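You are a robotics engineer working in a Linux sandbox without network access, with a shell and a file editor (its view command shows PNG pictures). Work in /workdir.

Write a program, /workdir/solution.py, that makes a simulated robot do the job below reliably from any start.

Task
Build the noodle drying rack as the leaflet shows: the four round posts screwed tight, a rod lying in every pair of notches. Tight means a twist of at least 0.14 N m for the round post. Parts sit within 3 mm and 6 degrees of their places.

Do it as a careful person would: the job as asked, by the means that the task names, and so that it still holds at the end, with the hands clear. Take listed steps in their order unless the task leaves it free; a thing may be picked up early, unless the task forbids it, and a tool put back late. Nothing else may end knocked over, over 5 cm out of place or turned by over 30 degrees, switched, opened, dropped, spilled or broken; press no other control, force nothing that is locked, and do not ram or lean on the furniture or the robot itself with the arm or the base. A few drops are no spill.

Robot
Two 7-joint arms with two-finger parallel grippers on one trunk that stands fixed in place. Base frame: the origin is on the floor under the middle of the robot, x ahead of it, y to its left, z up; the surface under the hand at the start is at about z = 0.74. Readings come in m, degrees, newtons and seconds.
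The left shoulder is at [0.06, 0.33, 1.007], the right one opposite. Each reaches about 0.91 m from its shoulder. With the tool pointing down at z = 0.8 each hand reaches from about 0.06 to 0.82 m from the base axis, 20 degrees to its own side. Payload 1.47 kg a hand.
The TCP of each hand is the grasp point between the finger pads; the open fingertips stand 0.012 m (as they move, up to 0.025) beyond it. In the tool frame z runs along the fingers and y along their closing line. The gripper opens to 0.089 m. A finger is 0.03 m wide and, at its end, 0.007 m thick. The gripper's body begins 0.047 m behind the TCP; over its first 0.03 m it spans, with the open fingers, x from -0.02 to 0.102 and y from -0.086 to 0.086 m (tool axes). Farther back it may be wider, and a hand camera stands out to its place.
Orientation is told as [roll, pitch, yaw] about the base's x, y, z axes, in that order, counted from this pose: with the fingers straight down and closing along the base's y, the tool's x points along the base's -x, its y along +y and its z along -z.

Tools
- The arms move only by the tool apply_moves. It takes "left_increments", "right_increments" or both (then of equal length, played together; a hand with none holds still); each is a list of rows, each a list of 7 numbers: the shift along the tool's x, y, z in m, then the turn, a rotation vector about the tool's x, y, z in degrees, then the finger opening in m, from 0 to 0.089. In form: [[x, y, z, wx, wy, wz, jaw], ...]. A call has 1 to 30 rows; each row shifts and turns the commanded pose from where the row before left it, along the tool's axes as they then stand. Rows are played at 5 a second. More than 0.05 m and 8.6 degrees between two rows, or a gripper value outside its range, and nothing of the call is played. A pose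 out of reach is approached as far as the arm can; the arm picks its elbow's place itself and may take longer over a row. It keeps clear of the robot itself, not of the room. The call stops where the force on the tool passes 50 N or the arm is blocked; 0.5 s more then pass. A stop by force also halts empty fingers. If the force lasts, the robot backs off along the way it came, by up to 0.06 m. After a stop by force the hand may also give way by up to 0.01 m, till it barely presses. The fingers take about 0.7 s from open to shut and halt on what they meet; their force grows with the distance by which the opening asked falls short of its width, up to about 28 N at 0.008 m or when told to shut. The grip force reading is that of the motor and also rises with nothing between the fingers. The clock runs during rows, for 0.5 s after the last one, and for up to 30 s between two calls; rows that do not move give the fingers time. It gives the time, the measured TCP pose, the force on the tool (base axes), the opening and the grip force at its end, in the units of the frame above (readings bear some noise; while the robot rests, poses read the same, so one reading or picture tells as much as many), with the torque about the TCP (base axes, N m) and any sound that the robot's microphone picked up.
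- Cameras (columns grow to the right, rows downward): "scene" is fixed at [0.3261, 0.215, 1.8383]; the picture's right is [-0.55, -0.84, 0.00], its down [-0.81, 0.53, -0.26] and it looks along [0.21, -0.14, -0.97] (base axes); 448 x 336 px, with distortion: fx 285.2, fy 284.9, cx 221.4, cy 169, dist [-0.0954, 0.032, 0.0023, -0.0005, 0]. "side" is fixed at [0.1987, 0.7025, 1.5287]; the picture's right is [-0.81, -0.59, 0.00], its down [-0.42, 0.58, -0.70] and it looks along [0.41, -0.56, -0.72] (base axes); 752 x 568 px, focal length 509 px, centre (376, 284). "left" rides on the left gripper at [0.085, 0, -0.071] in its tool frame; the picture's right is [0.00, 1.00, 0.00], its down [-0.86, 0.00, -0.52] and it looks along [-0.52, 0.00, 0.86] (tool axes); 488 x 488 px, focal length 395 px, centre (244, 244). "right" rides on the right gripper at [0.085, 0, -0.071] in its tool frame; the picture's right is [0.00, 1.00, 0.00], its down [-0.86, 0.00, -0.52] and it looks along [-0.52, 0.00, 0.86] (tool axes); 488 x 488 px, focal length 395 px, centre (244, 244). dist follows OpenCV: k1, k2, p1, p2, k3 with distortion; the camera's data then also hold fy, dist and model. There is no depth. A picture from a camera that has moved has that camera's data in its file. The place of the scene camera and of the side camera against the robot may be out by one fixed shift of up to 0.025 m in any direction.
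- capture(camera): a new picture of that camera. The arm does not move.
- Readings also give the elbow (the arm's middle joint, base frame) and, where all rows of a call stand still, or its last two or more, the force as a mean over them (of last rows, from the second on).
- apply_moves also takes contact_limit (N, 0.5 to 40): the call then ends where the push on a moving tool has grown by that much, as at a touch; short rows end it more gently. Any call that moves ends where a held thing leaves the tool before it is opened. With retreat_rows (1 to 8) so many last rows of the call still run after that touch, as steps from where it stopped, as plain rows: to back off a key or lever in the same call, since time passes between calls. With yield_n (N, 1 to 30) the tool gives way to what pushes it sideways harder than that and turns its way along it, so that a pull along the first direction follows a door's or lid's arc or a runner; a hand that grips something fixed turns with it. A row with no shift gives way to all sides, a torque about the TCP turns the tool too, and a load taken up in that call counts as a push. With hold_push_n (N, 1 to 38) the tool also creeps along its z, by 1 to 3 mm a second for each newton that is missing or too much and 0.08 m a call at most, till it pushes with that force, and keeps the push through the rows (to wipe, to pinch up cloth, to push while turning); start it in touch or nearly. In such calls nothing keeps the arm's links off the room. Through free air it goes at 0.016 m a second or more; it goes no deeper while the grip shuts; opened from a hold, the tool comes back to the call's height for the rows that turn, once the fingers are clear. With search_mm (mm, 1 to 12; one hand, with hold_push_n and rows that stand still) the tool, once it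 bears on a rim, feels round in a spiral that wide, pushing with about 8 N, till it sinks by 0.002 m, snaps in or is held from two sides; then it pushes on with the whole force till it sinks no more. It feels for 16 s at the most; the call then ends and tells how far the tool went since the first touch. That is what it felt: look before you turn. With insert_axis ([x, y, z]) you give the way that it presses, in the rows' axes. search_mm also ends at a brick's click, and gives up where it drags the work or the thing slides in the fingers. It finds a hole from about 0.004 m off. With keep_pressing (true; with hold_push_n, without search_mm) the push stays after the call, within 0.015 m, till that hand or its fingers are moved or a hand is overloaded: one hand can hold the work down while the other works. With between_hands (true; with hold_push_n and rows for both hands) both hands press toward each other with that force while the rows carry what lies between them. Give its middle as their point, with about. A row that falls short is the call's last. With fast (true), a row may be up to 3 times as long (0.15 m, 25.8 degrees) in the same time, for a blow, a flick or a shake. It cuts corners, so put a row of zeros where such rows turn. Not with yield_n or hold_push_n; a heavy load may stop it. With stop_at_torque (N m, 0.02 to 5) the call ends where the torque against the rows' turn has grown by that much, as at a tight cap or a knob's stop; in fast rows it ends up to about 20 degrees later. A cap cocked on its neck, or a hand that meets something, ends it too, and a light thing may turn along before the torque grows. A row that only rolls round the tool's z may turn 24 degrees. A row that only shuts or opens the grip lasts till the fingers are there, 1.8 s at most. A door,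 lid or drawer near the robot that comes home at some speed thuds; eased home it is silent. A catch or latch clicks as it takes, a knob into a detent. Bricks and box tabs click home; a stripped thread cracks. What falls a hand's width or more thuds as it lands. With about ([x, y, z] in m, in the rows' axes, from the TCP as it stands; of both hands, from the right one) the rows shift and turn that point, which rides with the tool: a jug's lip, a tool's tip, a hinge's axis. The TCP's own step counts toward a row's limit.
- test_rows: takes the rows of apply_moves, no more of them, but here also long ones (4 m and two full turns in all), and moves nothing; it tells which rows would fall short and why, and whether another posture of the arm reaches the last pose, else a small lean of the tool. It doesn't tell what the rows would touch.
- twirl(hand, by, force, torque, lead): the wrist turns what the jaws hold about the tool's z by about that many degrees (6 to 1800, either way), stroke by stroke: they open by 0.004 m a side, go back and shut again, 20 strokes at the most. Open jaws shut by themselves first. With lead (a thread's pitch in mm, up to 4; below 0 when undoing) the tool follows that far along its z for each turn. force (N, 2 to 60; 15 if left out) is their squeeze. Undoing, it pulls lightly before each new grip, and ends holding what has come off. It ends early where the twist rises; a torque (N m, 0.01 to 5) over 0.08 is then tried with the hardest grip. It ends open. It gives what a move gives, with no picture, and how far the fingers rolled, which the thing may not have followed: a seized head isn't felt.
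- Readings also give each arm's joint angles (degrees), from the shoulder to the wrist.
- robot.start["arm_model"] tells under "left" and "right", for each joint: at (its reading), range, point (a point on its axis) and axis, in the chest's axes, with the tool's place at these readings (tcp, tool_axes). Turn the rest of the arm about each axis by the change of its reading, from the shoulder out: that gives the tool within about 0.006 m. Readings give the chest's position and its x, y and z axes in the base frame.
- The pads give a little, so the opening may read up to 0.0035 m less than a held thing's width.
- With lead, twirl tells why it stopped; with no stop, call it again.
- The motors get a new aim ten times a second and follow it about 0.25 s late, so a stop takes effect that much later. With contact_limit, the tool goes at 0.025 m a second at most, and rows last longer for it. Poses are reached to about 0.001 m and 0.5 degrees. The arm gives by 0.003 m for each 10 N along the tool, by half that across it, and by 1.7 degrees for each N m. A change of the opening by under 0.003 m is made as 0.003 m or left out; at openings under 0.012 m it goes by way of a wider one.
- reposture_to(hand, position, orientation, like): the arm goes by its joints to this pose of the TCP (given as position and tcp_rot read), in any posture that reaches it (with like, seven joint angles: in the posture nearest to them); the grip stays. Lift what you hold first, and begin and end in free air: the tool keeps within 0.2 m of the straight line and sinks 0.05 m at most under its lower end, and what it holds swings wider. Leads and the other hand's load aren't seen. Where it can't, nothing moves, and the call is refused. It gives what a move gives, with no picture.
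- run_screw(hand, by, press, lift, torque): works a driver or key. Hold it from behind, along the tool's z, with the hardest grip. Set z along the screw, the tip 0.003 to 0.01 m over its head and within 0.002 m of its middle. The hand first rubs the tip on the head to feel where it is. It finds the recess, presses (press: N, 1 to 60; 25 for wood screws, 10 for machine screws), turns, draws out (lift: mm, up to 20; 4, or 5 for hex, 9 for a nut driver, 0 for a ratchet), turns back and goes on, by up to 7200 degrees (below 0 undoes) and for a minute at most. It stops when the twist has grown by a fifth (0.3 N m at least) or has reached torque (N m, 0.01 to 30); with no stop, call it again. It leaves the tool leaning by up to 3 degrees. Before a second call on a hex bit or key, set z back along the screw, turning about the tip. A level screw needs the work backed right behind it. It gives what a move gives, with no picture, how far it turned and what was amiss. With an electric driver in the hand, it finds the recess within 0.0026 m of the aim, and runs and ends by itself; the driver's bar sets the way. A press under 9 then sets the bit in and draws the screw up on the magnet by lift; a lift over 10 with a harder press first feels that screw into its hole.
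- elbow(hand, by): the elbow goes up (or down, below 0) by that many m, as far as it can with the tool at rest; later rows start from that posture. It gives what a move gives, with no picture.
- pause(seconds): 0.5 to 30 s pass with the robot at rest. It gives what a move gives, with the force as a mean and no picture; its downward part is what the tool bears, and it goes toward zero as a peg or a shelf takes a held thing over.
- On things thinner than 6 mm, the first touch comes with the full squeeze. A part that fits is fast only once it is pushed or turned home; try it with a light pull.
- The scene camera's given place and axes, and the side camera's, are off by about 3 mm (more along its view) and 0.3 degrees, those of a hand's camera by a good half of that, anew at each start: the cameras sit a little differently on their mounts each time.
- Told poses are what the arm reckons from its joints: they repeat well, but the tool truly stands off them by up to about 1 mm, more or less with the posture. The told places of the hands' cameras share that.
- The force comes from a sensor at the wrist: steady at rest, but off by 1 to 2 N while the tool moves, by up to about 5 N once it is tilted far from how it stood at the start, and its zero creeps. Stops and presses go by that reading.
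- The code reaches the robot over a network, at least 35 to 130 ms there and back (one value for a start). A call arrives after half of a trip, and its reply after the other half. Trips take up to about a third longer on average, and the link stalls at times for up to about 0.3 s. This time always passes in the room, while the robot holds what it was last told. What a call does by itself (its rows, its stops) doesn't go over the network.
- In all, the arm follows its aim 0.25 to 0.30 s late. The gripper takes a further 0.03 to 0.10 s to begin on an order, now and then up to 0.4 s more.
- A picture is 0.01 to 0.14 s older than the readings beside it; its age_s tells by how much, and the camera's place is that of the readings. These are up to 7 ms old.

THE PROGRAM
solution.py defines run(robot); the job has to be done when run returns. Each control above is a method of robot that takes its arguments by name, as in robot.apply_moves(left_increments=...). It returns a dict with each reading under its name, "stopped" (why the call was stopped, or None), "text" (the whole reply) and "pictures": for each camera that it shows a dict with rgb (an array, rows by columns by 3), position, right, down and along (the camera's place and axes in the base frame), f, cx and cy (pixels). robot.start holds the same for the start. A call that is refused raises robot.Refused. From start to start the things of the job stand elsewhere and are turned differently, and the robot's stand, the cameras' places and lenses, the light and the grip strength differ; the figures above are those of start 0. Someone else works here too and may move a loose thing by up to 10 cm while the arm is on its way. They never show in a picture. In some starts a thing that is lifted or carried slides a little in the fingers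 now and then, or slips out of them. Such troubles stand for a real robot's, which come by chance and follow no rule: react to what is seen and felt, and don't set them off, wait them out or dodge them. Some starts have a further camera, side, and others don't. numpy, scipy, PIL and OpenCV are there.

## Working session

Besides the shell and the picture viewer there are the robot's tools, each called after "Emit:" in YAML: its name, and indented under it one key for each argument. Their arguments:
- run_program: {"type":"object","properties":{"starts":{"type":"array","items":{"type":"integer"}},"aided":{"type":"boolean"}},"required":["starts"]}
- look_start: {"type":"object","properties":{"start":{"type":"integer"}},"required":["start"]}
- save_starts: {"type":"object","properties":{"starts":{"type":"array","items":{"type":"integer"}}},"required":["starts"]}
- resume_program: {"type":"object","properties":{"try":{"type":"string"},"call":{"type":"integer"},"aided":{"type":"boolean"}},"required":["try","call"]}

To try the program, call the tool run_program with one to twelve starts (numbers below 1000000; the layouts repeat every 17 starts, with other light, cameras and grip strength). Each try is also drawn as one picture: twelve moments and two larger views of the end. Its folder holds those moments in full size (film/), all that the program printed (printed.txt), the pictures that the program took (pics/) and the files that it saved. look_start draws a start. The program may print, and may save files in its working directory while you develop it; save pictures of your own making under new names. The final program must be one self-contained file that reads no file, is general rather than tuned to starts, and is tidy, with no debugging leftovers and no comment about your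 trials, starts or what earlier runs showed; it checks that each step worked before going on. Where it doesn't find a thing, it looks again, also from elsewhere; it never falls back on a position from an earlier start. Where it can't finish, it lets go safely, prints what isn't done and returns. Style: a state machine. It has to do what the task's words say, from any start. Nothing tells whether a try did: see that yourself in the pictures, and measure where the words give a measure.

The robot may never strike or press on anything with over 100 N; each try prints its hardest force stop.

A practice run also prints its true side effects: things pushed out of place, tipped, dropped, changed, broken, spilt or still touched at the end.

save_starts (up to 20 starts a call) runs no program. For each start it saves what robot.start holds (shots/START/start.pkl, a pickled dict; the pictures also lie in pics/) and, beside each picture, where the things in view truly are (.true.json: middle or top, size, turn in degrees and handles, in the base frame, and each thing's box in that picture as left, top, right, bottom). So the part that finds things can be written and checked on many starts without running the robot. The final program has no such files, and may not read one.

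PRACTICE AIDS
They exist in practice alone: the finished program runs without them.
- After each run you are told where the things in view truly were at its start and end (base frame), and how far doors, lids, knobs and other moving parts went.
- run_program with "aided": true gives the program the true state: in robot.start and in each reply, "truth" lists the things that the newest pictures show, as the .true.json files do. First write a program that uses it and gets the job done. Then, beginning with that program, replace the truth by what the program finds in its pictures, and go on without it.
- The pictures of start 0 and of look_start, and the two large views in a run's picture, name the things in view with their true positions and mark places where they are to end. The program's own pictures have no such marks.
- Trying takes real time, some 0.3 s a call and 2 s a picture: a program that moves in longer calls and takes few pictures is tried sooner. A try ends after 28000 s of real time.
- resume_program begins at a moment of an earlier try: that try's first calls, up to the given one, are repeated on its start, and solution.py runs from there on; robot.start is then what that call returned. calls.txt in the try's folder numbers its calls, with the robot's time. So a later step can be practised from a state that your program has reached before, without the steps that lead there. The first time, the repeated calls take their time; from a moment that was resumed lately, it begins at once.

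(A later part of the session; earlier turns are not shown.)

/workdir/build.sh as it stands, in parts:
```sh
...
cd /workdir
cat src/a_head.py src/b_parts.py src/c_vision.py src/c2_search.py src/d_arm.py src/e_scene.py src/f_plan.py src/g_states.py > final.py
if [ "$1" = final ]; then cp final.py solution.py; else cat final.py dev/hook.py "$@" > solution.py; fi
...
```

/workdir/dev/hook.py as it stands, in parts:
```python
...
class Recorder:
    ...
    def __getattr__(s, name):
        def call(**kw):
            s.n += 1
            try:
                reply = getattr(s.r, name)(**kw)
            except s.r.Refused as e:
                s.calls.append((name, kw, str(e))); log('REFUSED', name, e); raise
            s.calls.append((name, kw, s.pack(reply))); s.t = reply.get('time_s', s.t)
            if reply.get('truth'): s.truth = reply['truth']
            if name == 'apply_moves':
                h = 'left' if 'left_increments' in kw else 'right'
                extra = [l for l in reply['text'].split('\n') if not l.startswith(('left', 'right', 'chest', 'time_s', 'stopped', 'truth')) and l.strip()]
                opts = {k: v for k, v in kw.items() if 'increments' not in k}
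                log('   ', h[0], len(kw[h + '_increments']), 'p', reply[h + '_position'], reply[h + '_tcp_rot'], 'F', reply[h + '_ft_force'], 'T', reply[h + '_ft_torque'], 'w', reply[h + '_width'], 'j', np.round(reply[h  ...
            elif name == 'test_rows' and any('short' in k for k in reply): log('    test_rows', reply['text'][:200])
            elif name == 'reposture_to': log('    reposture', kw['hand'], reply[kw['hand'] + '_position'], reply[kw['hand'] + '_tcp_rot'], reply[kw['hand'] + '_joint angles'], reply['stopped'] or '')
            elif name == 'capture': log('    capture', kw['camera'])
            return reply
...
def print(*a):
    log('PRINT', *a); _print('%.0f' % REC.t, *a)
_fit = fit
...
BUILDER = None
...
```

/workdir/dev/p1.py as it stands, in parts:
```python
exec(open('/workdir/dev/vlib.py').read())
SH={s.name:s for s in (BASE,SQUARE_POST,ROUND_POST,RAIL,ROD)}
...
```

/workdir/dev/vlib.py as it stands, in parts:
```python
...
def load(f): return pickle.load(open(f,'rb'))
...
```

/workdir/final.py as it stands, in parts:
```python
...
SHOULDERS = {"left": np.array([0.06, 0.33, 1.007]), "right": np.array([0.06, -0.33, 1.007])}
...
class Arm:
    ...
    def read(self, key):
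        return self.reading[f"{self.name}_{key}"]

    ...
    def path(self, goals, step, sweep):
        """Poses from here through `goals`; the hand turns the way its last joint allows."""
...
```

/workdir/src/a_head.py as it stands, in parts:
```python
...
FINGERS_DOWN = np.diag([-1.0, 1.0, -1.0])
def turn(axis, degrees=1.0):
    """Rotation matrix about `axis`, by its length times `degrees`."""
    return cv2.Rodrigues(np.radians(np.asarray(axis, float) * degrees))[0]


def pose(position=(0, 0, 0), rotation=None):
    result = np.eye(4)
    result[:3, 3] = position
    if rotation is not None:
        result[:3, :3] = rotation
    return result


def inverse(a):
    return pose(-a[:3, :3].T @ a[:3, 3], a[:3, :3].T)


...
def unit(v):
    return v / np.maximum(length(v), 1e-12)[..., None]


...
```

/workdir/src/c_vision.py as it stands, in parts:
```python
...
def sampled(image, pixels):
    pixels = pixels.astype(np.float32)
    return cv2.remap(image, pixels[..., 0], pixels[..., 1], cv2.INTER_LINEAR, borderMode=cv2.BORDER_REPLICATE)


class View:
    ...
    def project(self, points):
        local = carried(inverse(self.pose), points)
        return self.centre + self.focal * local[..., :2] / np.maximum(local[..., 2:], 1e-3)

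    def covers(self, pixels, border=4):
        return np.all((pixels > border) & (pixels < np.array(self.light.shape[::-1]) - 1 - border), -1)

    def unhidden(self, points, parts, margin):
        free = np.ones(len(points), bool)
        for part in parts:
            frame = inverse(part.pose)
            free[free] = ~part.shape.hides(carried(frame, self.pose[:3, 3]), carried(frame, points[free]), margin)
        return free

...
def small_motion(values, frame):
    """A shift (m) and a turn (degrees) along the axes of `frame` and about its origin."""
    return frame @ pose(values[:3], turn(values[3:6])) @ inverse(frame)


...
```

View /workdir/runs/019_start108/film.png

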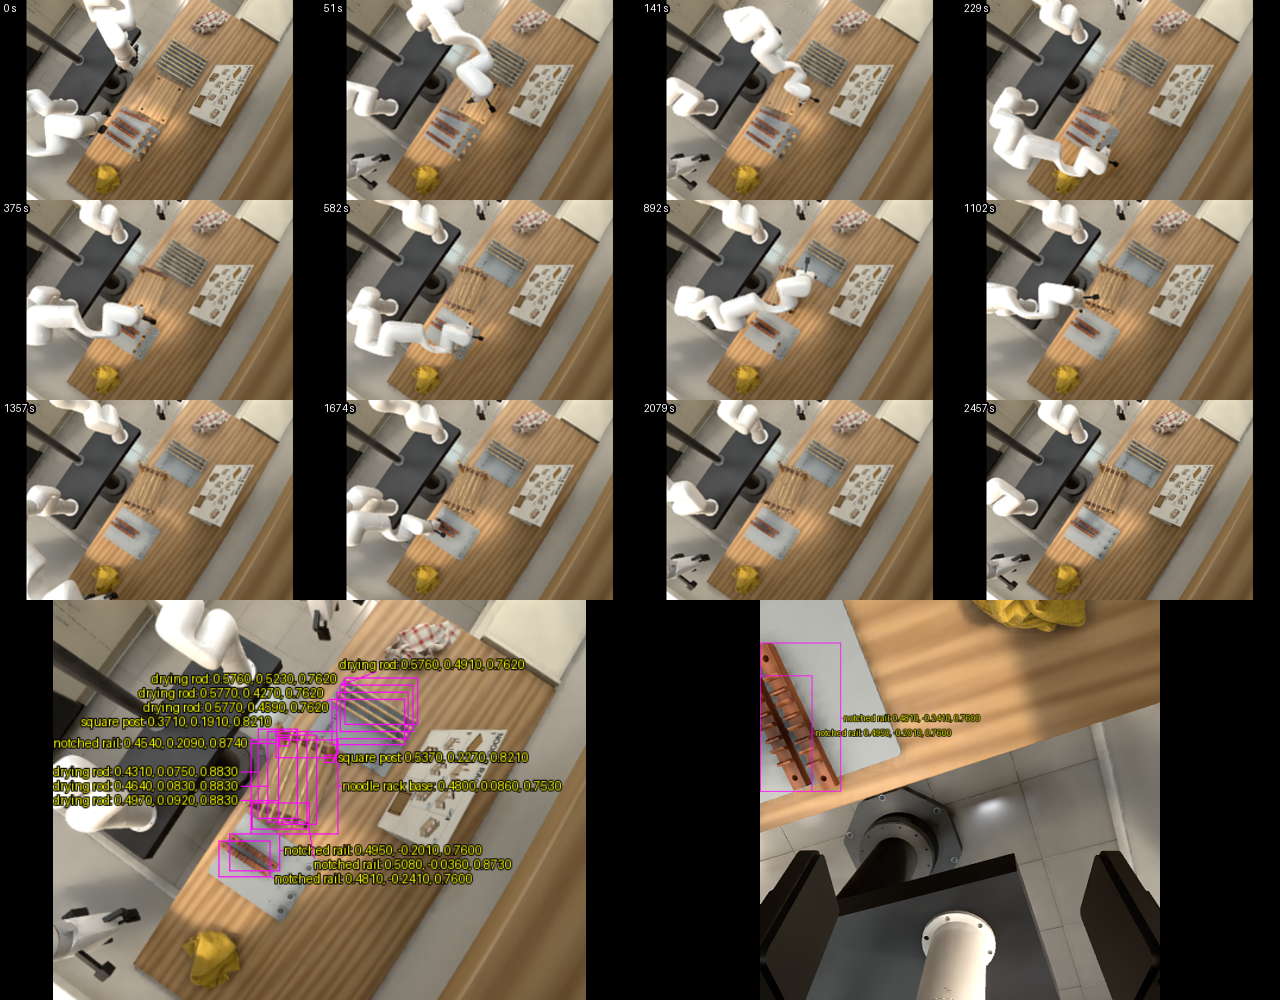

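```bash
cd /workdir && grep "found rail" runs/019_start108/log.txt | cut -c1-150; dev/lg 019_start108 550 563 200; dev/lg 019_start108 594 601 200 | grep -v "fit \(rod\|round\)"; ls runs/019_start108/pics | grep -E "^(55|59)" | grep png
```

```text
  46    89.4       found rail [ 0.4856 -0.2417  0.7597] axis [0.9999 0.0159 0.003 ] x [-0.003   0.0059  1.    ] 0.82
  46    89.4       found rail [ 0.4976 -0.1996  0.7598] axis [1.     0.0013 0.0035] x [-0.0035  0.      1.    ] 0.80
  46    89.4       found rail [ 0.4894 -0.1156  0.7595] axis [0.979  0.204  0.0025] x [-0.0035  0.0042  1.    ] 0.79
  46    89.4       found rail [ 0.4978 -0.3195  0.7597] axis [1.     0.001  0.0043] x [-0.0043 -0.0007  1.    ] 0.78
 550 1236.0 r 4 p [0.3486 0.1308 1.2105] [0.0 28.2 -152.0] F [1.8 1.9 1.0] T [-0.31 0.31 -0.04] w 0.0888 j [24 38 37] 
 552 1237.7 r 4 p [0.475 0.1335 1.2115] [-0.2 28.1 -156.6] F [1.3 1.7 1.3] T [-0.25 0.28 -0.05] w 0.0888 j [25 36 36] 
 554 1239.2 r 4 p [0.4737 0.0087 1.2106] [0.1 28.0 -160.8] F [1.3 1.6 1.2] T [-0.25 0.26 -0.07] w 0.0888 j [13 28 24] 
 555 1239.2 fit base 15 views 4 score 0.62 8736 at [0.4796 0.0862 0.753 ] d [ 0.3 -0.1 0.2] [ 0. 0. -0.2]
 555 1239.2 fit round post 1 views 4 score 0.77 252 at [0.3704 0.1903 0.94 ] d [-0.5 -0. -0.4] [ 0. -0. -0.]
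 555 1239.2 fit round post 1 views 4 score 0.80 281 at [0.5366 0.2263 0.94 ] d [-0.5 0.1 -0.4] [-0.1 0.1 0. ]
 555 1239.2 fit round post 1 views 4 score 0.79 258 at [ 0.4233 -0.054 0.94 ] d [-0.2 0. 0.2] [-0. 0.1 0. ]
 555 1239.2 fit round post 1 views 4 score 0.83 278 at [ 0.5894 -0.018 0.94 ] d [-0.6 0.1 0.2] [ 0.1 -0. -0. ]
 555 1239.2 fit rod 1 views 4 score 0.69 891 at [0.4305 0.0739 0.8827] d [0.2 0.4 0.4] [-0.2 -0. -0.2]
 555 1239.2 fit rod 1 views 4 score 0.69 891 at [0.4308 0.0744 0.8831] d [0. 0. 0.] [0. 0. 0.]
 555 1239.2 fit rod 1 views 4 score 0.63 896 at [0.4638 0.0812 0.8823] d [0.1 0.2 0.4] [ 0. 0. -0.3]
 555 1239.2 fit rod 1 views 4 score 0.63 896 at [0.4639 0.0814 0.8827] d [-0. 0. 0.] [0. 0. 0.]
 555 1239.2 fit rod 1 views 4 score 0.63 896 at [0.4639 0.0814 0.8827] d [ 0. -0. 0.] [ 0. 0. -0.]
 555 1239.2 fit rod 1 views 4 score 0.63 896 at [0.4639 0.0814 0.8827] d [0. 0. 0.] [-0. -0. -0.]
 555 1239.2 fit rod 1 views 4 score 0.61 941 at [0.4974 0.0885 0.8818] d [-0.5 1.9 1.1] [-0. -0. 0.2]
 555 1239.2 fit rod 1 views 4 score 0.61 941 at [0.4969 0.0904 0.8829] d [-0. 0. 0.1] [0. 0. 0.]
 555 1239.2 fit rod 1 views 4 score 0.61 941 at [0.4969 0.0905 0.8829] d [-0. 0.1 0. ] [-0.1 -0. -0. ]
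 555 1239.2 fit rod 1 views 4 score 0.61 941 at [0.4969 0.0905 0.8829] d [-0. 0.1 0. ] [-0.1 -0. -0. ]
 555 1239.2 fit rod 1 views 4 score 0.58 919 at [0.5301 0.096 0.8818] d [-0.3 2.5 0.9] [ 0.1 0. -0.1]
 555 1239.2 fit rod 1 views 4 score 0.58 920 at [0.5298 0.0985 0.8826] d [0. 0. 0.1] [0. 0. 0.]
 555 1239.2 fit rod 1 views 4 score 0.58 925 at [0.5298 0.0985 0.8827] d [-0. 0.1 0.1] [-0.1 -0. -0. ]
 555 1239.2 fit rod 1 views 4 score 0.58 924 at [0.5298 0.0985 0.8827] d [-0. 0.1 0.1] [-0.1 -0. -0. ]
 555 1239.2 CHOOSE right step 5 round post at [-0.125 0.085 0.111]
 556 1245.3 r 15 p [0.3591 -0.4711 1.1114] [-5.3 14.0 159.1] F [1.2 0.8 1.3] T [-0.12 0.25 0.0] w 0.0888 j [ -6 -16 2] 
 557 1245.3 APPROACH left step 6 rail at [0.125 0.0 0.206]
 557 1245.3 plan left [ 0.4976 -0.1996 0.7598] cost 4.2 lean [ 0. -0.0025] [-0.1951 -0.0422] grip [0. 0. 0.0265] detour False
 558 1251.9 l 29 p [0.4971 -0.1993 0.8449] [-0.1 -0.1 -179.9] F [-0.5 -1.5 -0.4] T [0.2 -0.06 0.0] w 0.0356 j [26 52 68] 
 559 1251.9 fit rail 1 views 1 score 0.77 344 at [ 0.4976 -0.1996 0.7598] d [ 0.2 -0.6 -0.5] [ 0.1 0.2 -0.1]
 559 1251.9 fit rail 1 views 1 score 0.56 364 at [ 0.4638 -0.2002 0.7592] d [0.1 0. 0. ] [ 0.1 -0.1 -0. ]
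 559 1251.9 fit rail 1 views 1 score 0.47 346 at [ 0.4808 -0.2002 0.7592] d [-0.2 0. -0.4] [0. 0.1 0. ]
 559 1251.9 fit rail 1 views 1 score 0.47 320 at [ 0.5148 -0.2002 0.7593] d [ 0.7 -0. 0.2] [ 0.1 0.3 -0. ]
 559 1251.9 fit rail 1 views 1 score 0.67 290 at [ 0.5318 -0.2002 0.7593] d [-0. 0. -0.1] [ 0. 0. -0.]
 559 1251.9 GRASP left step 6 rail at [0.125 0.0 0.206]
 560 1256.5 l 19 p [0.5021 -0.2032 0.7944] [0.4 1.0 -179.7] F [-0.2 -1.5 -0.1] T [0.2 -0.03 0.0] w 0.0356 j [26 49 69] cl4.0 stopped in row 19 (left hand): the arm was blocked (forearm on something ou
 560 1256.5 PRINT stopped while trying to take the part: the fingers met something on the way down
 560 1256.5 RECOVER left step 6 rail at [0.125 0.0 0.206]
 561 1257.5 l 2 p [0.5022 -0.2032 0.7945] [0.4 1.0 -179.7] F [-0.3 -1.4 -0.1] T [0.2 -0.05 0.0] w 0.0356 j [26 49 69] ['the left forearm leant on something up to 12 N' 'hardest press of base trunk or 
 562 1260.1 l 6 p [0.5021 -0.2023 0.8635] [0.3 0.9 -179.7] F [0.0 -1.5 -0.1] T [0.21 0.0 0.0] w 0.0356 j [28 50 67] ['the left forearm leant on something up to 9 N' 'hardest press of base trunk or arm
 562 1260.1 SURVEY left step 6 rail at [0.125 0.0 0.206]
 563 1267.1 l 28 p [0.4236 0.4862 1.0869] [-0.3 27.9 -169.1] F [1.1 -1.2 0.6] T [0.14 0.19 0.1] w 0.0888 j [-33 5 -23] ['hardest press of base trunk or arm so far: 57 N' 'stops so far: 1']
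 594 1306.0 r 4 p [0.4735 0.0089 1.2105] [0.0 28.1 -161.2] F [1.9 1.6 1.3] T [-0.27 0.35 -0.04] w 0.0888 j [14 27 24] ['hardest press of base trunk or arm so far: 57 N' 'stops so far: 1']
 595 1306.0 fit base 15 views 4 score 0.66 8746 at [0.4798 0.0862 0.753 ] d [-0.1 -0. 0.2] [0. 0. 0.]
 595 1306.0 fit rail 1 views 10 score 0.78 2394 at [ 0.4856 -0.2417 0.7597] d [ 0.1 -0.1 0.3] [-0. -0.1 -0.1]
 595 1306.0 fit rail 1 views 10 score 0.80 3107 at [ 0.4978 -0.2002 0.7593] d [-0.1 0.2 0.8] [-0.6 -0. 0.1]
 595 1306.0 SHIFT_BASE right step 6 rail at [0.125 0.0 0.206]
 595 1306.0 CHOOSE right step 6 rail at [0.125 0.0 0.206]
 596 1314.2 r 15 p [0.3603 -0.4712 1.1109] [-5.3 13.8 159.3] F [1.1 1.0 1.1] T [-0.19 0.24 -0.03] w 0.0888 j [ -4 -17 2] ['hardest press of base trunk or arm so far: 57 N' 'stops so far: 1']
 597 1314.2 APPROACH left step 6 rail at [0.125 0.0 0.206]
 597 1314.2 plan left [ 0.4977 -0.2 0.7601] cost 4.2 lean [ 0.0005 -0.5216] [-0.0591 -0.0128] grip [0. 0. 0.0265] detour False
 598 1320.9 l 29 p [0.499 -0.1995 0.845] [0.4 0.1 -179.6] F [0.0 -1.4 -0.1] T [0.21 -0.01 0.0] w 0.0344 j [-105 129 33] ['hardest press of base trunk or arm so far: 57 N' 'stops so far: 1']
 599 1320.9 fit rail 1 views 1 score 0.78 348 at [ 0.4977 -0.2 0.7601] d [-0.5 -0.3 -0.7] [ 0.2 0.1 -0.1]
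 599 1320.9 fit rail 1 views 1 score 0.57 365 at [ 0.4632 -0.2003 0.7595] d [ 0. 0. -0.] [ 0.1 -0.1 0. ]
 599 1320.9 fit rail 1 views 1 score 0.45 353 at [ 0.4802 -0.2003 0.7594] d [-1.6 -0. -0.3] [ 0.1 -0.2 0. ]
 599 1320.9 fit rail 1 views 1 score 0.48 323 at [ 0.5142 -0.2004 0.7594] d [ 0.6 -0. -0.1] [ 0.1 0.3 -0. ]
 599 1320.9 fit rail 1 views 1 score 0.68 291 at [ 0.5312 -0.2004 0.7594] d [-0. 0. -0.1] [ 0.1 -0.1 -0. ]
 599 1320.9 GRASP left step 6 rail at [0.125 0.0 0.206]
 600 1325.3 l 19 p [0.4972 -0.2001 0.7888] [0.8 -0.3 179.9] F [0.0 -0.9 0.3] T [0.17 -0.02 0.0] w 0.0344 j [-104 130 31] cl4.0 TOUCH 17
 600 1325.3 PRINT stopped while trying to take the part: the fingers met something on the way down
 600 1325.3 RECOVER left step 6 rail at [0.125 0.0 0.206]
 601 1326.3 l 2 p [0.4972 -0.2003 0.7888] [0.8 -0.2 179.9] F [-0.1 -1.1 0.3] T [0.18 -0.02 0.0] w 0.0344 j [-104 130 31] ['hardest press of base trunk or arm so far: 57 N' 'stops so far: 1']
550_right.png
552_right.png
```

```bash
cd /workdir && python3 - <<'EOF'
import pickle
first,calls=pickle.load(open('runs/019_start108/calls.pkl','rb'))
for i in (559,599,640,681):
    n,k,r=calls[i]; print(i,n,r['left_joint angles'],r['left_elbow'],r['stopped']); print([l for l in r['text'].split('\n') if not l.startswith(('left','right','chest'))])
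EOF
grep -c reposture runs/019*/log.txt; grep -h reposture runs/019_start108/log.txt | head -8; grep -l "leant\|hardest press" runs/01*/log.txt;  dev/lg 019_start108 562 599 110 | grep " l "
```

```text
559 apply_moves [26.4, 66.3, 49.0, 58.5, -47.3, 71.7, 69.4] [0.2949, 0.1689, 1.093] stopped in row 19 (left hand): the arm was blocked (forearm on something outside); the commanded pose is now the measured one
['time_s: 1256.5', 'the left forearm leant on something, up to 58 N', 'hardest press of base, trunk or arm so far: 57 N', 'stops so far: 1', 'stopped in row 19 (left hand): the arm was blocked (forearm on something outside); the commanded pose is now the measured one']
599 apply_moves [-104.5, -66.3, 130.2, 60.4, 48.4, 71.4, 30.6] [0.1698, 0.067, 1.094] stopped in row 17 (left hand): the force on the tool changed by as much as was asked; the commanded pose now lies on the row's line, as far along as the tool got
['time_s: 1325.3', 'hardest press of base, trunk or arm so far: 57 N', 'stops so far: 1', "stopped in row 17 (left hand): the force on the tool changed by as much as was asked; the commanded pose now lies on the row's line, as far along as the tool got"]
640 apply_moves [-103.5, -68.2, 126.6, 59.3, 50.8, 73.3, 30.5] [0.167, 0.064, 1.0869] stopped in row 17 (left hand): the force on the tool changed by as much as was asked; the commanded pose now lies on the row's line, as far along as the tool got
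['time_s: 1394.9', 'hardest press of base, trunk or arm so far: 57 N', 'stops so far: 1', "stopped in row 17 (left hand): the force on the tool changed by as much as was asked; the commanded pose now lies on the row's line, as far along as the tool got"]
681 apply_moves [-103.4, -68.0, 126.7, 59.8, 51.6, 72.9, 30.2] [0.1671, 0.064, 1.0881] stopped in row 17 (left hand): the force on the tool changed by as much as was asked; the commanded pose now lies on the row's line, as far along as the tool got
['time_s: 1463.1', 'hardest press of base, trunk or arm so far: 57 N', 'stops so far: 1', "stopped in row 17 (left hand): the force on the tool changed by as much as was asked; the commanded pose now lies on the row's line, as far along as the tool got"]
runs/019_start104/log.txt:2
runs/019_start105/log.txt:2
runs/019_start106/log.txt:3
runs/019_start108/log.txt:4
runs/019_start109/log.txt:3
runs/019_start110/log.txt:4
runs/019_start112/log.txt:2
runs/019_start113/log.txt:1
  66   161.3     reposture left [0.3621, 0.4698, 1.111] [5.2, 14.1, -159.8] [-21.7, -39.2, -5.5, 131.2, 3.3, 74.4, -7.3] 
 720  1523.5     reposture right [0.3602, -0.4698, 1.1114] [-4.7, 14.3, 159.5] [-22.0, -39.7, -5.1, 131.4, 2.9, 74.4, -6.8] 
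1186  2317.6     reposture left [0.3619, 0.4706, 1.1097] [5.2, 13.9, -159.4] [-21.8, -39.0, -5.5, 131.1, 3.2, 74.5, -7.0] 
1209  2379.2     reposture right [0.3607, -0.4711, 1.1111] [-5.5, 14.1, 159.3] [-22.0, -39.2, -5.6, 131.2, 3.5, 74.5, -7.3] 
runs/019_start108/log.txt
 562 1260.1 l 6 p [0.5021 -0.2023 0.8635] [0.3 0.9 -179.7] F [0.0 -1.5 -0.1] T [0.21 0.0 0.0] w 0.0356 j [28 5
 563 1267.1 l 28 p [0.4236 0.4862 1.0869] [-0.3 27.9 -169.1] F [1.1 -1.2 0.6] T [0.14 0.19 0.1] w 0.0888 j [-3
 565 1269.8 l 6 p [0.632 0.4895 1.088] [0.2 27.9 -172.2] F [1.2 -1.2 0.5] T [0.14 0.19 0.09] w 0.0888 j [-31 1
 567 1272.4 l 6 p [0.6315 0.2966 1.087] [0.0 27.9 178.3] F [0.8 -1.2 0.6] T [0.15 0.15 0.07] w 0.0888 j [-20 2
 569 1274.3 l 6 p [0.4212 0.2968 1.0869] [-0.1 28.1 177.3] F [1.1 -0.9 0.2] T [0.1 0.16 0.05] w 0.0888 j [-14 
 571 1276.2 l 6 p [0.4227 0.1035 1.0875] [0.1 27.9 165.0] F [0.4 -1.4 0.5] T [0.16 0.08 0.06] w 0.0888 j [-9 3
 573 1278.1 l 6 p [0.633 0.1018 1.0885] [0.0 27.8 169.2] F [0.5 -1.5 0.4] T [0.17 0.08 0.08] w 0.0888 j [-23 5
 575 1282.4 l 14 p [0.3609 0.4705 1.1096] [5.3 14.3 -159.4] F [0.4 -1.3 0.1] T [0.17 0.06 0.04] w 0.0888 j [-3
 598 1320.9 l 29 p [0.499 -0.1995 0.845] [0.4 0.1 -179.6] F [0.0 -1.4 -0.1] T [0.21 -0.01 0.0] w 0.0344 j [-10
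```

```bash
cd /workdir && for r in 105 113; do for n in $(grep "fell short" runs/019_start$r/log.txt | awk '{print $1}'); do echo "== $r"; dev/lg 019_start$r $((n-1)) $n 330 | grep -v fit; done; done; grep -h " plan " runs/019_start105/log.txt | sed -n '8,12p;20,22p' | cut -c1-160
```

```text
== 105
 268 528.5 l 18 p [0.5369 0.1819 1.0167] [-0.3 -0.3 152.1] F [0.2 0.3 0.0] T [-0.05 0.03 0.01] w 0.0115 j [126 -99 3] 
 269 531.9 l 17 p [0.4892 -0.0748 1.017] [0.0 0.2 90.2] F [0.1 0.1 -0.4] T [-0.03 0.03 0.0] w 0.0112 j [175 -91 -17] 
 269 531.9 PRINT stopped while trying to bring it over its place and look at both: the arm fell short
 269 531.9 RECOVER left step 4 rod at [0.0 0.051 0.117]
== 105
 272 534.7 l 17 p [0.4902 -0.0732 1.0247] [-0.5 0.4 90.7] F [0.0 0.2 -0.4] T [-0.03 0.01 0.0] w 0.0112 j [175 -89 -17] 
 272 534.7 CARRY left step 4 rod at [0.0 0.051 0.117]
 273 535.6 l 4 p [0.4916 -0.0727 1.0248] [-0.5 0.4 90.7] F [0.0 0.3 -0.2] T [-0.05 -0.01 0.0] w 0.0112 j [175 -90 -17] 
 273 535.6 PRINT stopped while trying to bring it over its place and look at both: the arm fell short
 273 535.6 RECOVER left step 4 rod at [0.0 0.051 0.117]
== 105
 276 538.5 l 17 p [0.4924 -0.0708 1.0331] [-0.2 0.8 90.7] F [0.1 0.4 -0.2] T [-0.06 0.02 0.0] w 0.0112 j [175 -89 -18] 
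 276 538.5 CARRY left step 4 rod at [0.0 0.051 0.117]
 277 539.4 l 5 p [0.4925 -0.0708 1.0331] [-0.2 0.8 90.7] F [0.1 0.3 -0.1] T [-0.05 0.02 0.0] w 0.0112 j [175 -89 -18] 
 277 539.4 PRINT stopped while trying to bring it over its place and look at both: the arm fell short
 277 539.4 RECOVER left step 4 rod at [0.0 0.051 0.117]
== 105
 802 1634.7 l 27 p [0.5508 0.3626 1.1317] [-0.1 -0.4 154.0] F [0.5 0.4 -0.6] T [-0.05 0.09 0.01] w 0.0115 j [ 114 -108 -21] 
 803 1639.3 l 26 p [0.4962 -0.017 1.1324] [0.0 -0.1 98.1] F [0.2 -0.5 -0.6] T [0.05 0.07 0.01] w 0.0115 j [175 -92 -20] 
 803 1639.3 PRINT stopped while trying to bring it over its place and look at both: the arm fell short
 803 1639.3 RECOVER left step 7 rod at [0.0 0.051 0.228]
== 113
 794 1621.1 l 24 p [0.6092 0.3425 1.1259] [0.1 -0.1 158.3] F [-0.4 -0.2 -0.8] T [0.05 -0.09 -0.01] w 0.0111 j [ 138 -120 -9] 
 795 1625.9 l 24 p [0.4687 -0.0376 1.1268] [0.3 -0.3 94.4] F [-0.8 -0.3 -0.6] T [0.05 -0.14 0.0] w 0.0111 j [176 -91 -19] 
 795 1625.9 PRINT stopped while trying to bring it over its place and look at both: the arm fell short
 795 1625.9 RECOVER left step 7 rod at [0.0 0.051 0.228]
 194   384.9     plan left [0.5557 0.1981 0.7628] cost 3.2 lean [-0.  0.] [0.0031 0.1684] grip [0.025  0.     0.0139] detour False
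 214   425.8     plan left [0.5564 0.2301 0.763 ] cost 3.1 lean [-0. -0.] [0.0018 0.089 ] grip [0.    0.    0.014] detour False
 235   465.0     plan left [0.5568 0.2622 0.7627] cost 3.6 lean [-0. -0.] [0.003  0.1849] grip [0.    0.    0.014] detour False
 257   507.8     plan left [0.5573 0.294  0.7633] cost 3.6 lean [0. 0.] [0.0007 0.1864] grip [0.    0.    0.014] detour False
 296   571.4     plan left [0.558  0.3259 0.7633] cost 3.7 lean [-0. -0.] [0.0016 0.1047] grip [ 0.    -0.     0.014] detour False
 685  1398.0     plan right [ 0.4976 -0.2495  0.7598] cost 6.0 lean [21.6262 -4.0411] [21.8024 -0.2749] grip [-0.0362  0.      0.0177] detour False
 702  1434.7     plan right [ 0.515  -0.2113  0.7599] cost 6.8 lean [29.9526 -1.6966] [29.917  -0.3772] grip [0.0232 0.     0.0482] detour False
 726  1480.7     plan left [0.5584 0.3579 0.7631] cost 4.9 lean [-0.  0.] [15.001   0.0559] grip [0.    0.    0.014] detour False
```

```bash
cd /workdir && cat > dev/j2.py <<'EOF'
exec(open('/workdir/dev/vlib.py').read())
rows=[]
for run in sys.argv[1:]:
    first,calls=load(f'runs/{run}/calls.pkl')
    for arm in ('left','right'):
        T=[]
        for i,(n,k,r) in enumerate(calls):
            if isinstance(r,str) or n not in('apply_moves','reposture_to'): continue
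            if n=='apply_moves' and arm+'_increments' not in k or n=='reposture_to' and k['hand']!=arm: continue
            R=Rotation.from_euler('xyz',r[arm+'_tcp_rot'],degrees=True).as_matrix()@FINGERS_DOWN
            S=SHOULDERS[arm]; W=np.array(r[arm+'_position'])-0.247*R[:,2]; E=np.array(r[arm+'_elbow'])
            a=unit(W-S); up=unit(Z-a*a[2]); out=np.cross(up,a)*(1 if arm=='left' else -1)
            sw=np.degrees(np.arctan2((E-S)@out,(E-S)@up)); j=r[arm+'_joint angles']
            T.append((j[0],j[1],j[2],sw,n=='reposture_to'))
        T=np.array(T,float); im=np.full((190,1400,3),255,np.uint8)
        for v in (-90,0,90): cv2.line(im,(0,95-v//2),(1400,95-v//2),(200,200,200))
        x=np.arange(len(T))*1390/len(T)
        for xx in x[T[:,4]>0]: cv2.line(im,(int(xx),0),(int(xx),190),(255,0,255))
        for c,col in enumerate([(0,0,255),(0,160,0),(255,150,0),(0,0,0)]):
            cv2.polylines(im,[np.c_[x,95-T[:,c]/2].astype(np.int32)],False,col,1+(c==3))
        cv2.putText(im,run+' '+arm,(5,12),0,0.45,(0,0,0)); rows.append(im)
cv2.imwrite('v/a.png',np.vstack(rows))
EOF
python3 dev/j2.py 019_start105 019_start113 019_start109
```

```text
(no output)
```

View /workdir/v/a.png

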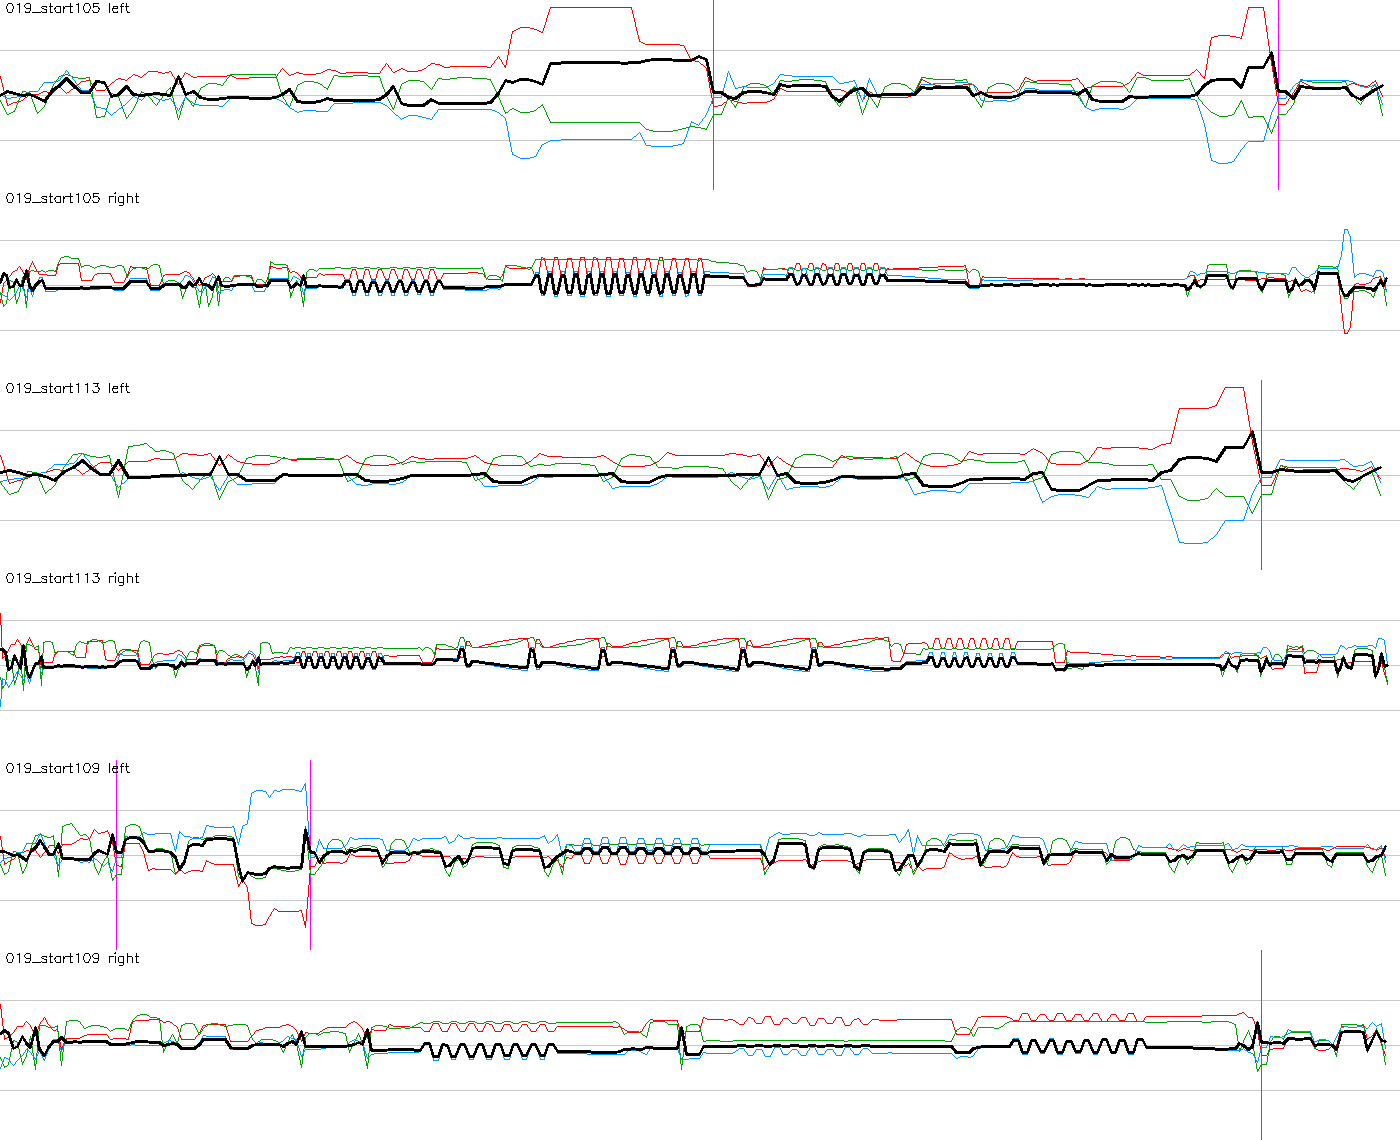

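```bash
cd /workdir && dev/lg 019_start108 925 1075 150 | grep -v "^ *[0-9]* *[0-9.]* [lr] " | awk '{k=$3$4$5$11$12; if(k!=p) print; p=k}' | head -90
```

```text
 925 1854.9 fit base 15 views 1 score 0.61 2307 at [0.4798 0.0867 0.753 ] d [-0.3 0.1 -0.1] [0. 0. 0.]
 927 1856.6 fit rod 1 views 1 score 0.67 226 at [0.5308 0.0995 0.884 ] d [-1.1 -0.8 -0.3] [ 0. 0. -0.]
 929 1860.1 fit rod 1 views 1 score 0.83 152 at [0.5297 0.0987 0.8837] d [-0.5 -0.9 -0. ] [ 0.1 0. -0. ]
 929 1860.1 GRASP left step 4 rod at [0.0 -0.051 0.117]
 931 1864.6 fit rod 1 views 1 score 0.84 81 at [0.529 0.0986 0.8836] d [-0.2 -0. -0.3] [ 0. 0. -0.]
 932 1865.8 ADJUST left step 4 rod at [0.0 -0.051 0.117]
 936 1871.7 CHECK left step 4 rod at [0.0 -0.051 0.117]
 937 1871.7 fit rod 1 views 1 score 0.77 154 at [0.5286 0.0986 0.8834] d [ 0.1 -0.4 0. ] [0.1 0. 0.1]
 937 1871.7 CHOOSE left step 4 rod at [0.0 -0.051 0.117]
 938 1871.7 APPROACH left step 4 rod at [0.0 -0.017 0.117]
 938 1871.7 plan left [0.4979 0.0915 0.8845] cost 2.1 lean [14.5783 3.1451] [14.5783 3.1451] grip [0. 0. 0.014] detour False
 940 1875.1 fit base 15 views 1 score 0.61 2340 at [0.4795 0.0867 0.753 ] d [ 0. -0.3 -0.1] [0. 0. 0.]
 942 1876.7 fit rod 1 views 1 score 0.71 226 at [0.4979 0.0912 0.8845] d [-1.4 -0.8 -0.5] [0. 0. 0.]
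 944 1879.8 fit rod 1 views 1 score 0.78 105 at [0.4965 0.0904 0.884 ] d [-0. -1.2 -0.1] [-0. -0. -0.]
 944 1879.8 GRASP left step 4 rod at [0.0 -0.017 0.117]
 946 1884.3 fit rod 1 views 1 score 0.83 80 at [0.4962 0.0904 0.8839] d [-0.6 -0.1 -0.5] [ 0. 0. -0.]
 947 1885.8 ADJUST left step 4 rod at [0.0 -0.017 0.117]
 951 1891.0 CHECK left step 4 rod at [0.0 -0.017 0.117]
 952 1891.0 fit rod 1 views 1 score 0.78 121 at [0.4955 0.0904 0.8834] d [ 0.7 -0.2 0.1] [0. 0. 0.1]
 952 1891.0 CHOOSE left step 4 rod at [0.0 -0.017 0.117]
 952 1891.0 INSPECT left step 4 rod at [0.0 -0.017 0.117]
 960 1900.1 fit base 15 views 4 score 0.64 8680 at [0.4795 0.0865 0.753 ] d [0.2 0.4 0.3] [ 0. 0. -0.]
 960 1900.1 fit round post 1 views 4 score 0.76 260 at [0.3701 0.1909 0.94 ] d [-0.2 -0.3 -0. ] [ 0. -0.1 0. ]
 960 1900.1 fit round post 1 views 4 score 0.82 271 at [0.5362 0.2271 0.94 ] d [-0.3 -0.3 0.1] [ 0.2 0.1 -0. ]
 960 1900.1 fit round post 1 views 4 score 0.83 310 at [ 0.4233 -0.0534 0.94 ] d [-0.1 -0.4 -0.6] [0.3 0.1 0. ]
 960 1900.1 fit round post 1 views 4 score 0.83 212 at [ 0.5894 -0.0171 0.94 ] d [-0.5 -0.5 -0.3] [ 0.3 0. -0. ]
 960 1900.1 fit rod 1 views 4 score 0.67 925 at [0.4309 0.0749 0.8836] d [-0.1 -0.2 -0.2] [ 0.3 0.1 -0.1]
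 960 1900.1 fit rod 1 views 4 score 0.67 925 at [0.4307 0.0747 0.8834] d [0. 0. 0.] [-0. -0. 0.]
 960 1900.1 fit rod 1 views 4 score 0.63 847 at [0.4644 0.0824 0.8839] d [0.7 0. 1.1] [ 0.1 0. -0. ]
 960 1900.1 fit rod 1 views 4 score 0.60 824 at [0.4651 0.0824 0.885 ] d [ 2.9 -1.8 -0. ] [ 0. -0. 0.]
 960 1900.1 fit rod 1 views 4 score 0.61 814 at [0.4957 0.0908 0.8834] d [4.4 3.1 0.9] [0. 0. 0.2]
 960 1900.1 fit rod 1 views 4 score 0.39 770 at [0.5001 0.0939 0.8842] d [-2.6 -3.9 -0.2] [-0. 0. 0.]
 960 1900.1 fit rod 1 views 4 score 0.54 843 at [0.5289 0.0987 0.8834] d [ 5.2 -0.4 0.2] [-0.1 -0. 0.1]
 960 1900.1 fit rod 1 views 4 score 0.40 802 at [0.534 0.0983 0.8836] d [-2.7 -1.1 -0.4] [-0. 0. 0.]
 960 1900.1 CHOOSE left step 4 rod at [0.0 -0.017 0.117]
 961 1900.1 APPROACH left step 4 rod at [0.0 -0.051 0.117]
 961 1900.1 plan left [0.534 0.0983 0.8836] cost 0.7 lean [-0.0005 0.0016] [-0.0005 0.0016] grip [0. 0. 0.014] detour False
 963 1904.0 fit base 15 views 1 score 0.55 2213 at [0.4797 0.0869 0.753 ] d [-0.3 -0.3 -0.1] [0. 0. 0.]
 965 1905.7 fit rod 1 views 1 score 0.68 222 at [0.5338 0.098 0.8836] d [-4.4 1.3 0.5] [0. 0. 0.]
 967 1909.1 fit rod 1 views 1 score 0.78 152 at [0.5294 0.0992 0.8841] d [-0.6 -1.5 -0.1] [ 0.1 0. -0. ]
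 967 1909.1 GRASP left step 4 rod at [0.0 -0.051 0.117]
 969 1914.5 fit rod 1 views 1 score 0.84 80 at [0.5285 0.099 0.8841] d [-0.3 -0. -0.4] [ 0.1 0. -0. ]
 970 1915.7 ADJUST left step 4 rod at [0.0 -0.051 0.117]
 974 1921.4 CHECK left step 4 rod at [0.0 -0.051 0.117]
 975 1921.4 fit rod 1 views 1 score 0.81 154 at [0.5278 0.0991 0.8837] d [ 0.8 -0.1 0.1] [0.1 0. 0.1]
 975 1921.4 CHOOSE left step 4 rod at [0.0 -0.051 0.117]
 976 1921.4 APPROACH left step 4 rod at [0.0 -0.017 0.117]
 976 1921.4 plan left [0.4998 0.0936 0.8842] cost 2.1 lean [14.4041 3.1412] [14.4041 3.1412] grip [-0. 0. 0.014] detour False
 978 1924.9 fit base 15 views 1 score 0.57 2272 at [0.4795 0.0866 0.753 ] d [-0.2 -0.1 0.1] [0. 0. 0.]
 980 1926.4 fit rod 1 views 1 score 0.64 221 at [0.4996 0.0935 0.8842] d [-4.2 1.3 0.1] [0. 0. 0.1]
 982 1929.4 fit rod 1 views 1 score 0.74 87 at [0.4954 0.0948 0.8844] d [ 0.1 -3.7 -0.3] [-0.2 -0. -0. ]
 982 1929.4 GRASP left step 4 rod at [0.0 -0.017 0.117]
 984 1934.0 fit rod 1 views 1 score 0.84 80 at [0.4947 0.0947 0.8841] d [-0.2 -0. -0.4] [ 0.1 0. -0.1]
 985 1935.2 ADJUST left step 4 rod at [0.0 -0.017 0.117]
 989 1940.5 CHECK left step 4 rod at [0.0 -0.017 0.117]
 990 1940.5 fit rod 1 views 1 score 0.76 121 at [0.4946 0.0947 0.8837] d [ 1. -2.1 -0.2] [-0.3 -0.1 -0. ]
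 990 1940.5 CHOOSE left step 4 rod at [0.0 -0.017 0.117]
 991 1940.5 APPROACH left step 4 rod at [0.0 0.017 0.117]
 991 1940.5 plan left [0.4646 0.082 0.885 ] cost 0.5 lean [-0. 0.0001] [-0. 0.0001] grip [0. 0. 0.014] detour False
 993 1943.6 fit base 15 views 1 score 0.62 2318 at [0.4792 0.0865 0.753 ] d [0.9 0.1 0.2] [0. 0. 0.]
 995 1945.2 fit rod 1 views 1 score 0.59 224 at [0.4656 0.0822 0.885 ] d [-1.8 -0.7 -0.4] [0. 0. 0.1]
 997 1948.4 fit rod 1 views 1 score 0.80 151 at [0.4638 0.0815 0.8846] d [-0.4 -1.4 -0.2] [ 0. 0. -0.1]
 997 1948.4 GRASP left step 4 rod at [0.0 0.017 0.117]
 999 1953.0 fit rod 1 views 1 score 0.87 80 at [0.4631 0.0813 0.8844] d [-0.4 -0.1 -0.6] [ 0. 0. -0.]
1001 1955.0 ADJUST left step 4 rod at [0.0 0.017 0.117]
1005 1960.4 CHECK left step 4 rod at [0.0 0.017 0.117]
1006 1960.4 fit rod 1 views 1 score 0.84 152 at [0.4624 0.0821 0.8837] d [ 0.5 -0.5 -0.1] [0. 0. 0.1]
1006 1960.4 CHOOSE left step 4 rod at [0.0 0.017 0.117]
1006 1960.4 INSPECT left step 4 rod at [0.0 0.017 0.117]
1014 1970.0 fit base 15 views 4 score 0.62 8561 at [0.4802 0.0866 0.753 ] d [-0.5 0.2 0.6] [0. 0. 0.]
1014 1970.0 fit round post 1 views 4 score 0.76 263 at [0.37 0.1908 0.94 ] d [-0.4 -0.2 0.3] [ 0. -0.1 -0. ]
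1014 1970.0 fit round post 1 views 4 score 0.82 271 at [0.536 0.2271 0.94 ] d [-0.4 -0.3 0.5] [ 0.1 -0. 0. ]
1014 1970.0 fit round post 1 views 4 score 0.81 307 at [ 0.4234 -0.0535 0.94 ] d [-0.2 -0.4 -0.5] [ 0.3 0.2 -0. ]
1014 1970.0 fit round post 1 views 4 score 0.84 212 at [ 0.5894 -0.0172 0.94 ] d [-0.7 -0.4 0.3] [ 0.2 -0. -0. ]
1014 1970.0 fit rod 1 views 4 score 0.65 930 at [0.4307 0.0746 0.8835] d [-0. 0.1 0.4] [-0.3 -0.1 0. ]
1014 1970.0 fit rod 1 views 4 score 0.66 867 at [0.431 0.0748 0.8841] d [0.8 0.3 0.8] [-0.3 -0.1 0. ]
1014 1970.0 fit rod 1 views 4 score 0.60 831 at [0.462 0.0823 0.8837] d [ 5.9 -1.2 1.1] [-0.2 -0. 0.1]
1014 1970.0 fit rod 1 views 4 score 0.37 771 at [0.4678 0.0811 0.8849] d [-4.1 1.2 0.6] [ 0. -0. -0.]
1014 1970.0 fit rod 1 views 4 score 0.36 751 at [0.495 0.095 0.8837] d [0.6 1.2 1.1] [-0.1 -0. 0.2]
1014 1970.0 fit rod 1 views 4 score 0.48 436 at [0.4956 0.0962 0.8848] d [-3.1 14.1 0.3] [-0. 0. 0.]
1014 1970.0 fit rod 1 views 4 score 0.27 293 at [0.4925 0.1103 0.8851] d [-0.7 -1.2 -1.2] [ 0.9 0.2 -0.4]
1014 1970.0 PRINT step 4 rod at [0.0 -0.017 0.117]: not seated
1014 1970.0 fit rod 1 views 4 score 0.42 821 at [0.528 0.0993 0.8837] d [ 2.6 -1.9 0.4] [-0.4 -0.1 0.2]
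1014 1970.0 fit rod 1 views 4 score 0.41 453 at [0.5307 0.0974 0.8841] d [-1.6 13.8 -0.1] [ 0. -0. -0.]
1014 1970.0 fit rod 1 views 4 score 0.21 306 at [0.5318 0.0968 0.8869] d [0.8 1.1 0.4] [ 0.1 0. -0.1]
1014 1970.0 CHOOSE left step 4 rod at [0.0 0.017 0.117]
1015 1970.0 APPROACH left step 4 rod at [0.0 -0.051 0.117]
1015 1970.0 plan left [0.5318 0.0968 0.8869] cost 2.0 lean [12.4677 2.9818] [12.4677 2.9818] grip [0. 0.0004 0.014 ] detour False
1017 1974.7 fit base 14 views 1 score 0.56 1880 at [0.4797 0.0868 0.753 ] d [-0.1 -0.2 0.2] [0. 0. 0.]
1019 1976.4 fit rod 1 views 1 score 0.51 121 at [0.5316 0.0966 0.8869] d [-2.4 -3.8 -0. ] [-0.1 -0. -0.3]
```

```bash
cd /workdir && python3 - <<'EOF'
p='src/c_vision.py'
s=open(p).read()
a='''    return frame @ pose(values[:3], turn(values[3:6])) @ inverse(frame)
'''
b='''    axes, origin = frame[:3, :3], frame[:3, 3]
    spin = turn(axes @ values[3:6])
    return pose(origin - spin @ origin + axes @ values[:3], spin)
'''
assert a in s
open(p,'w').write(s.replace(a,b))
EOF
cat > dev/c1.py <<'EOF'
# replays runs and collects the pixel colours at parts in has_its_colour calls that passed the edge fit
import sys; sys.path.insert(0,'dev')
import replay, numpy as np, pickle, io, contextlib
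run=sys.argv[1]; upto=int(sys.argv[2])
m,rob=replay.load('runs/'+run,upto=upto)
OUT=[]
orig=m.has_its_colour
def hic(part,views,others):
    r=orig(part,views,others)
    cols=[]
    for view in views:
        balls = part.balls()[part.shape.balls[:, 3] > 0.005]
        points = balls[:, :3] + balls[:, 3:] * m.unit(view.pose[:3, 3] - balls[:, :3])
        points = points[view.covers(view.project(points))]
        points = points[view.unhidden(points, view.in_hand + others, 0.002)]
        if len(points): cols.append((view.camera,m.sampled(view.colour, view.project(points)[None])[0]))
    sc=m._fit([part],views,others,m.pose(part.middle),[1e-4]*3+[0]*3).score
    OUT.append((rob.i,part.shape.name,part.middle,r,sc,cols)); return r
m.has_its_colour=hic
with contextlib.redirect_stdout(io.StringIO()): m.run(rob,dump=False)
pickle.dump((OUT,{a.name:a.balance for a in m.BUILDER.arms}),open(f'/tmp/col_{run}.pkl','wb')); print(run,len(OUT))
EOF
(python3 dev/c1.py 019_start110 276; python3 dev/c1.py 019_start104 1100 ) & (python3 dev/c1.py 019_start112 47; python3 dev/c1.py 019_start105 900); wait
```

```text
019_start110 94
019_start112 71
019_start104 222
019_start105 193
```

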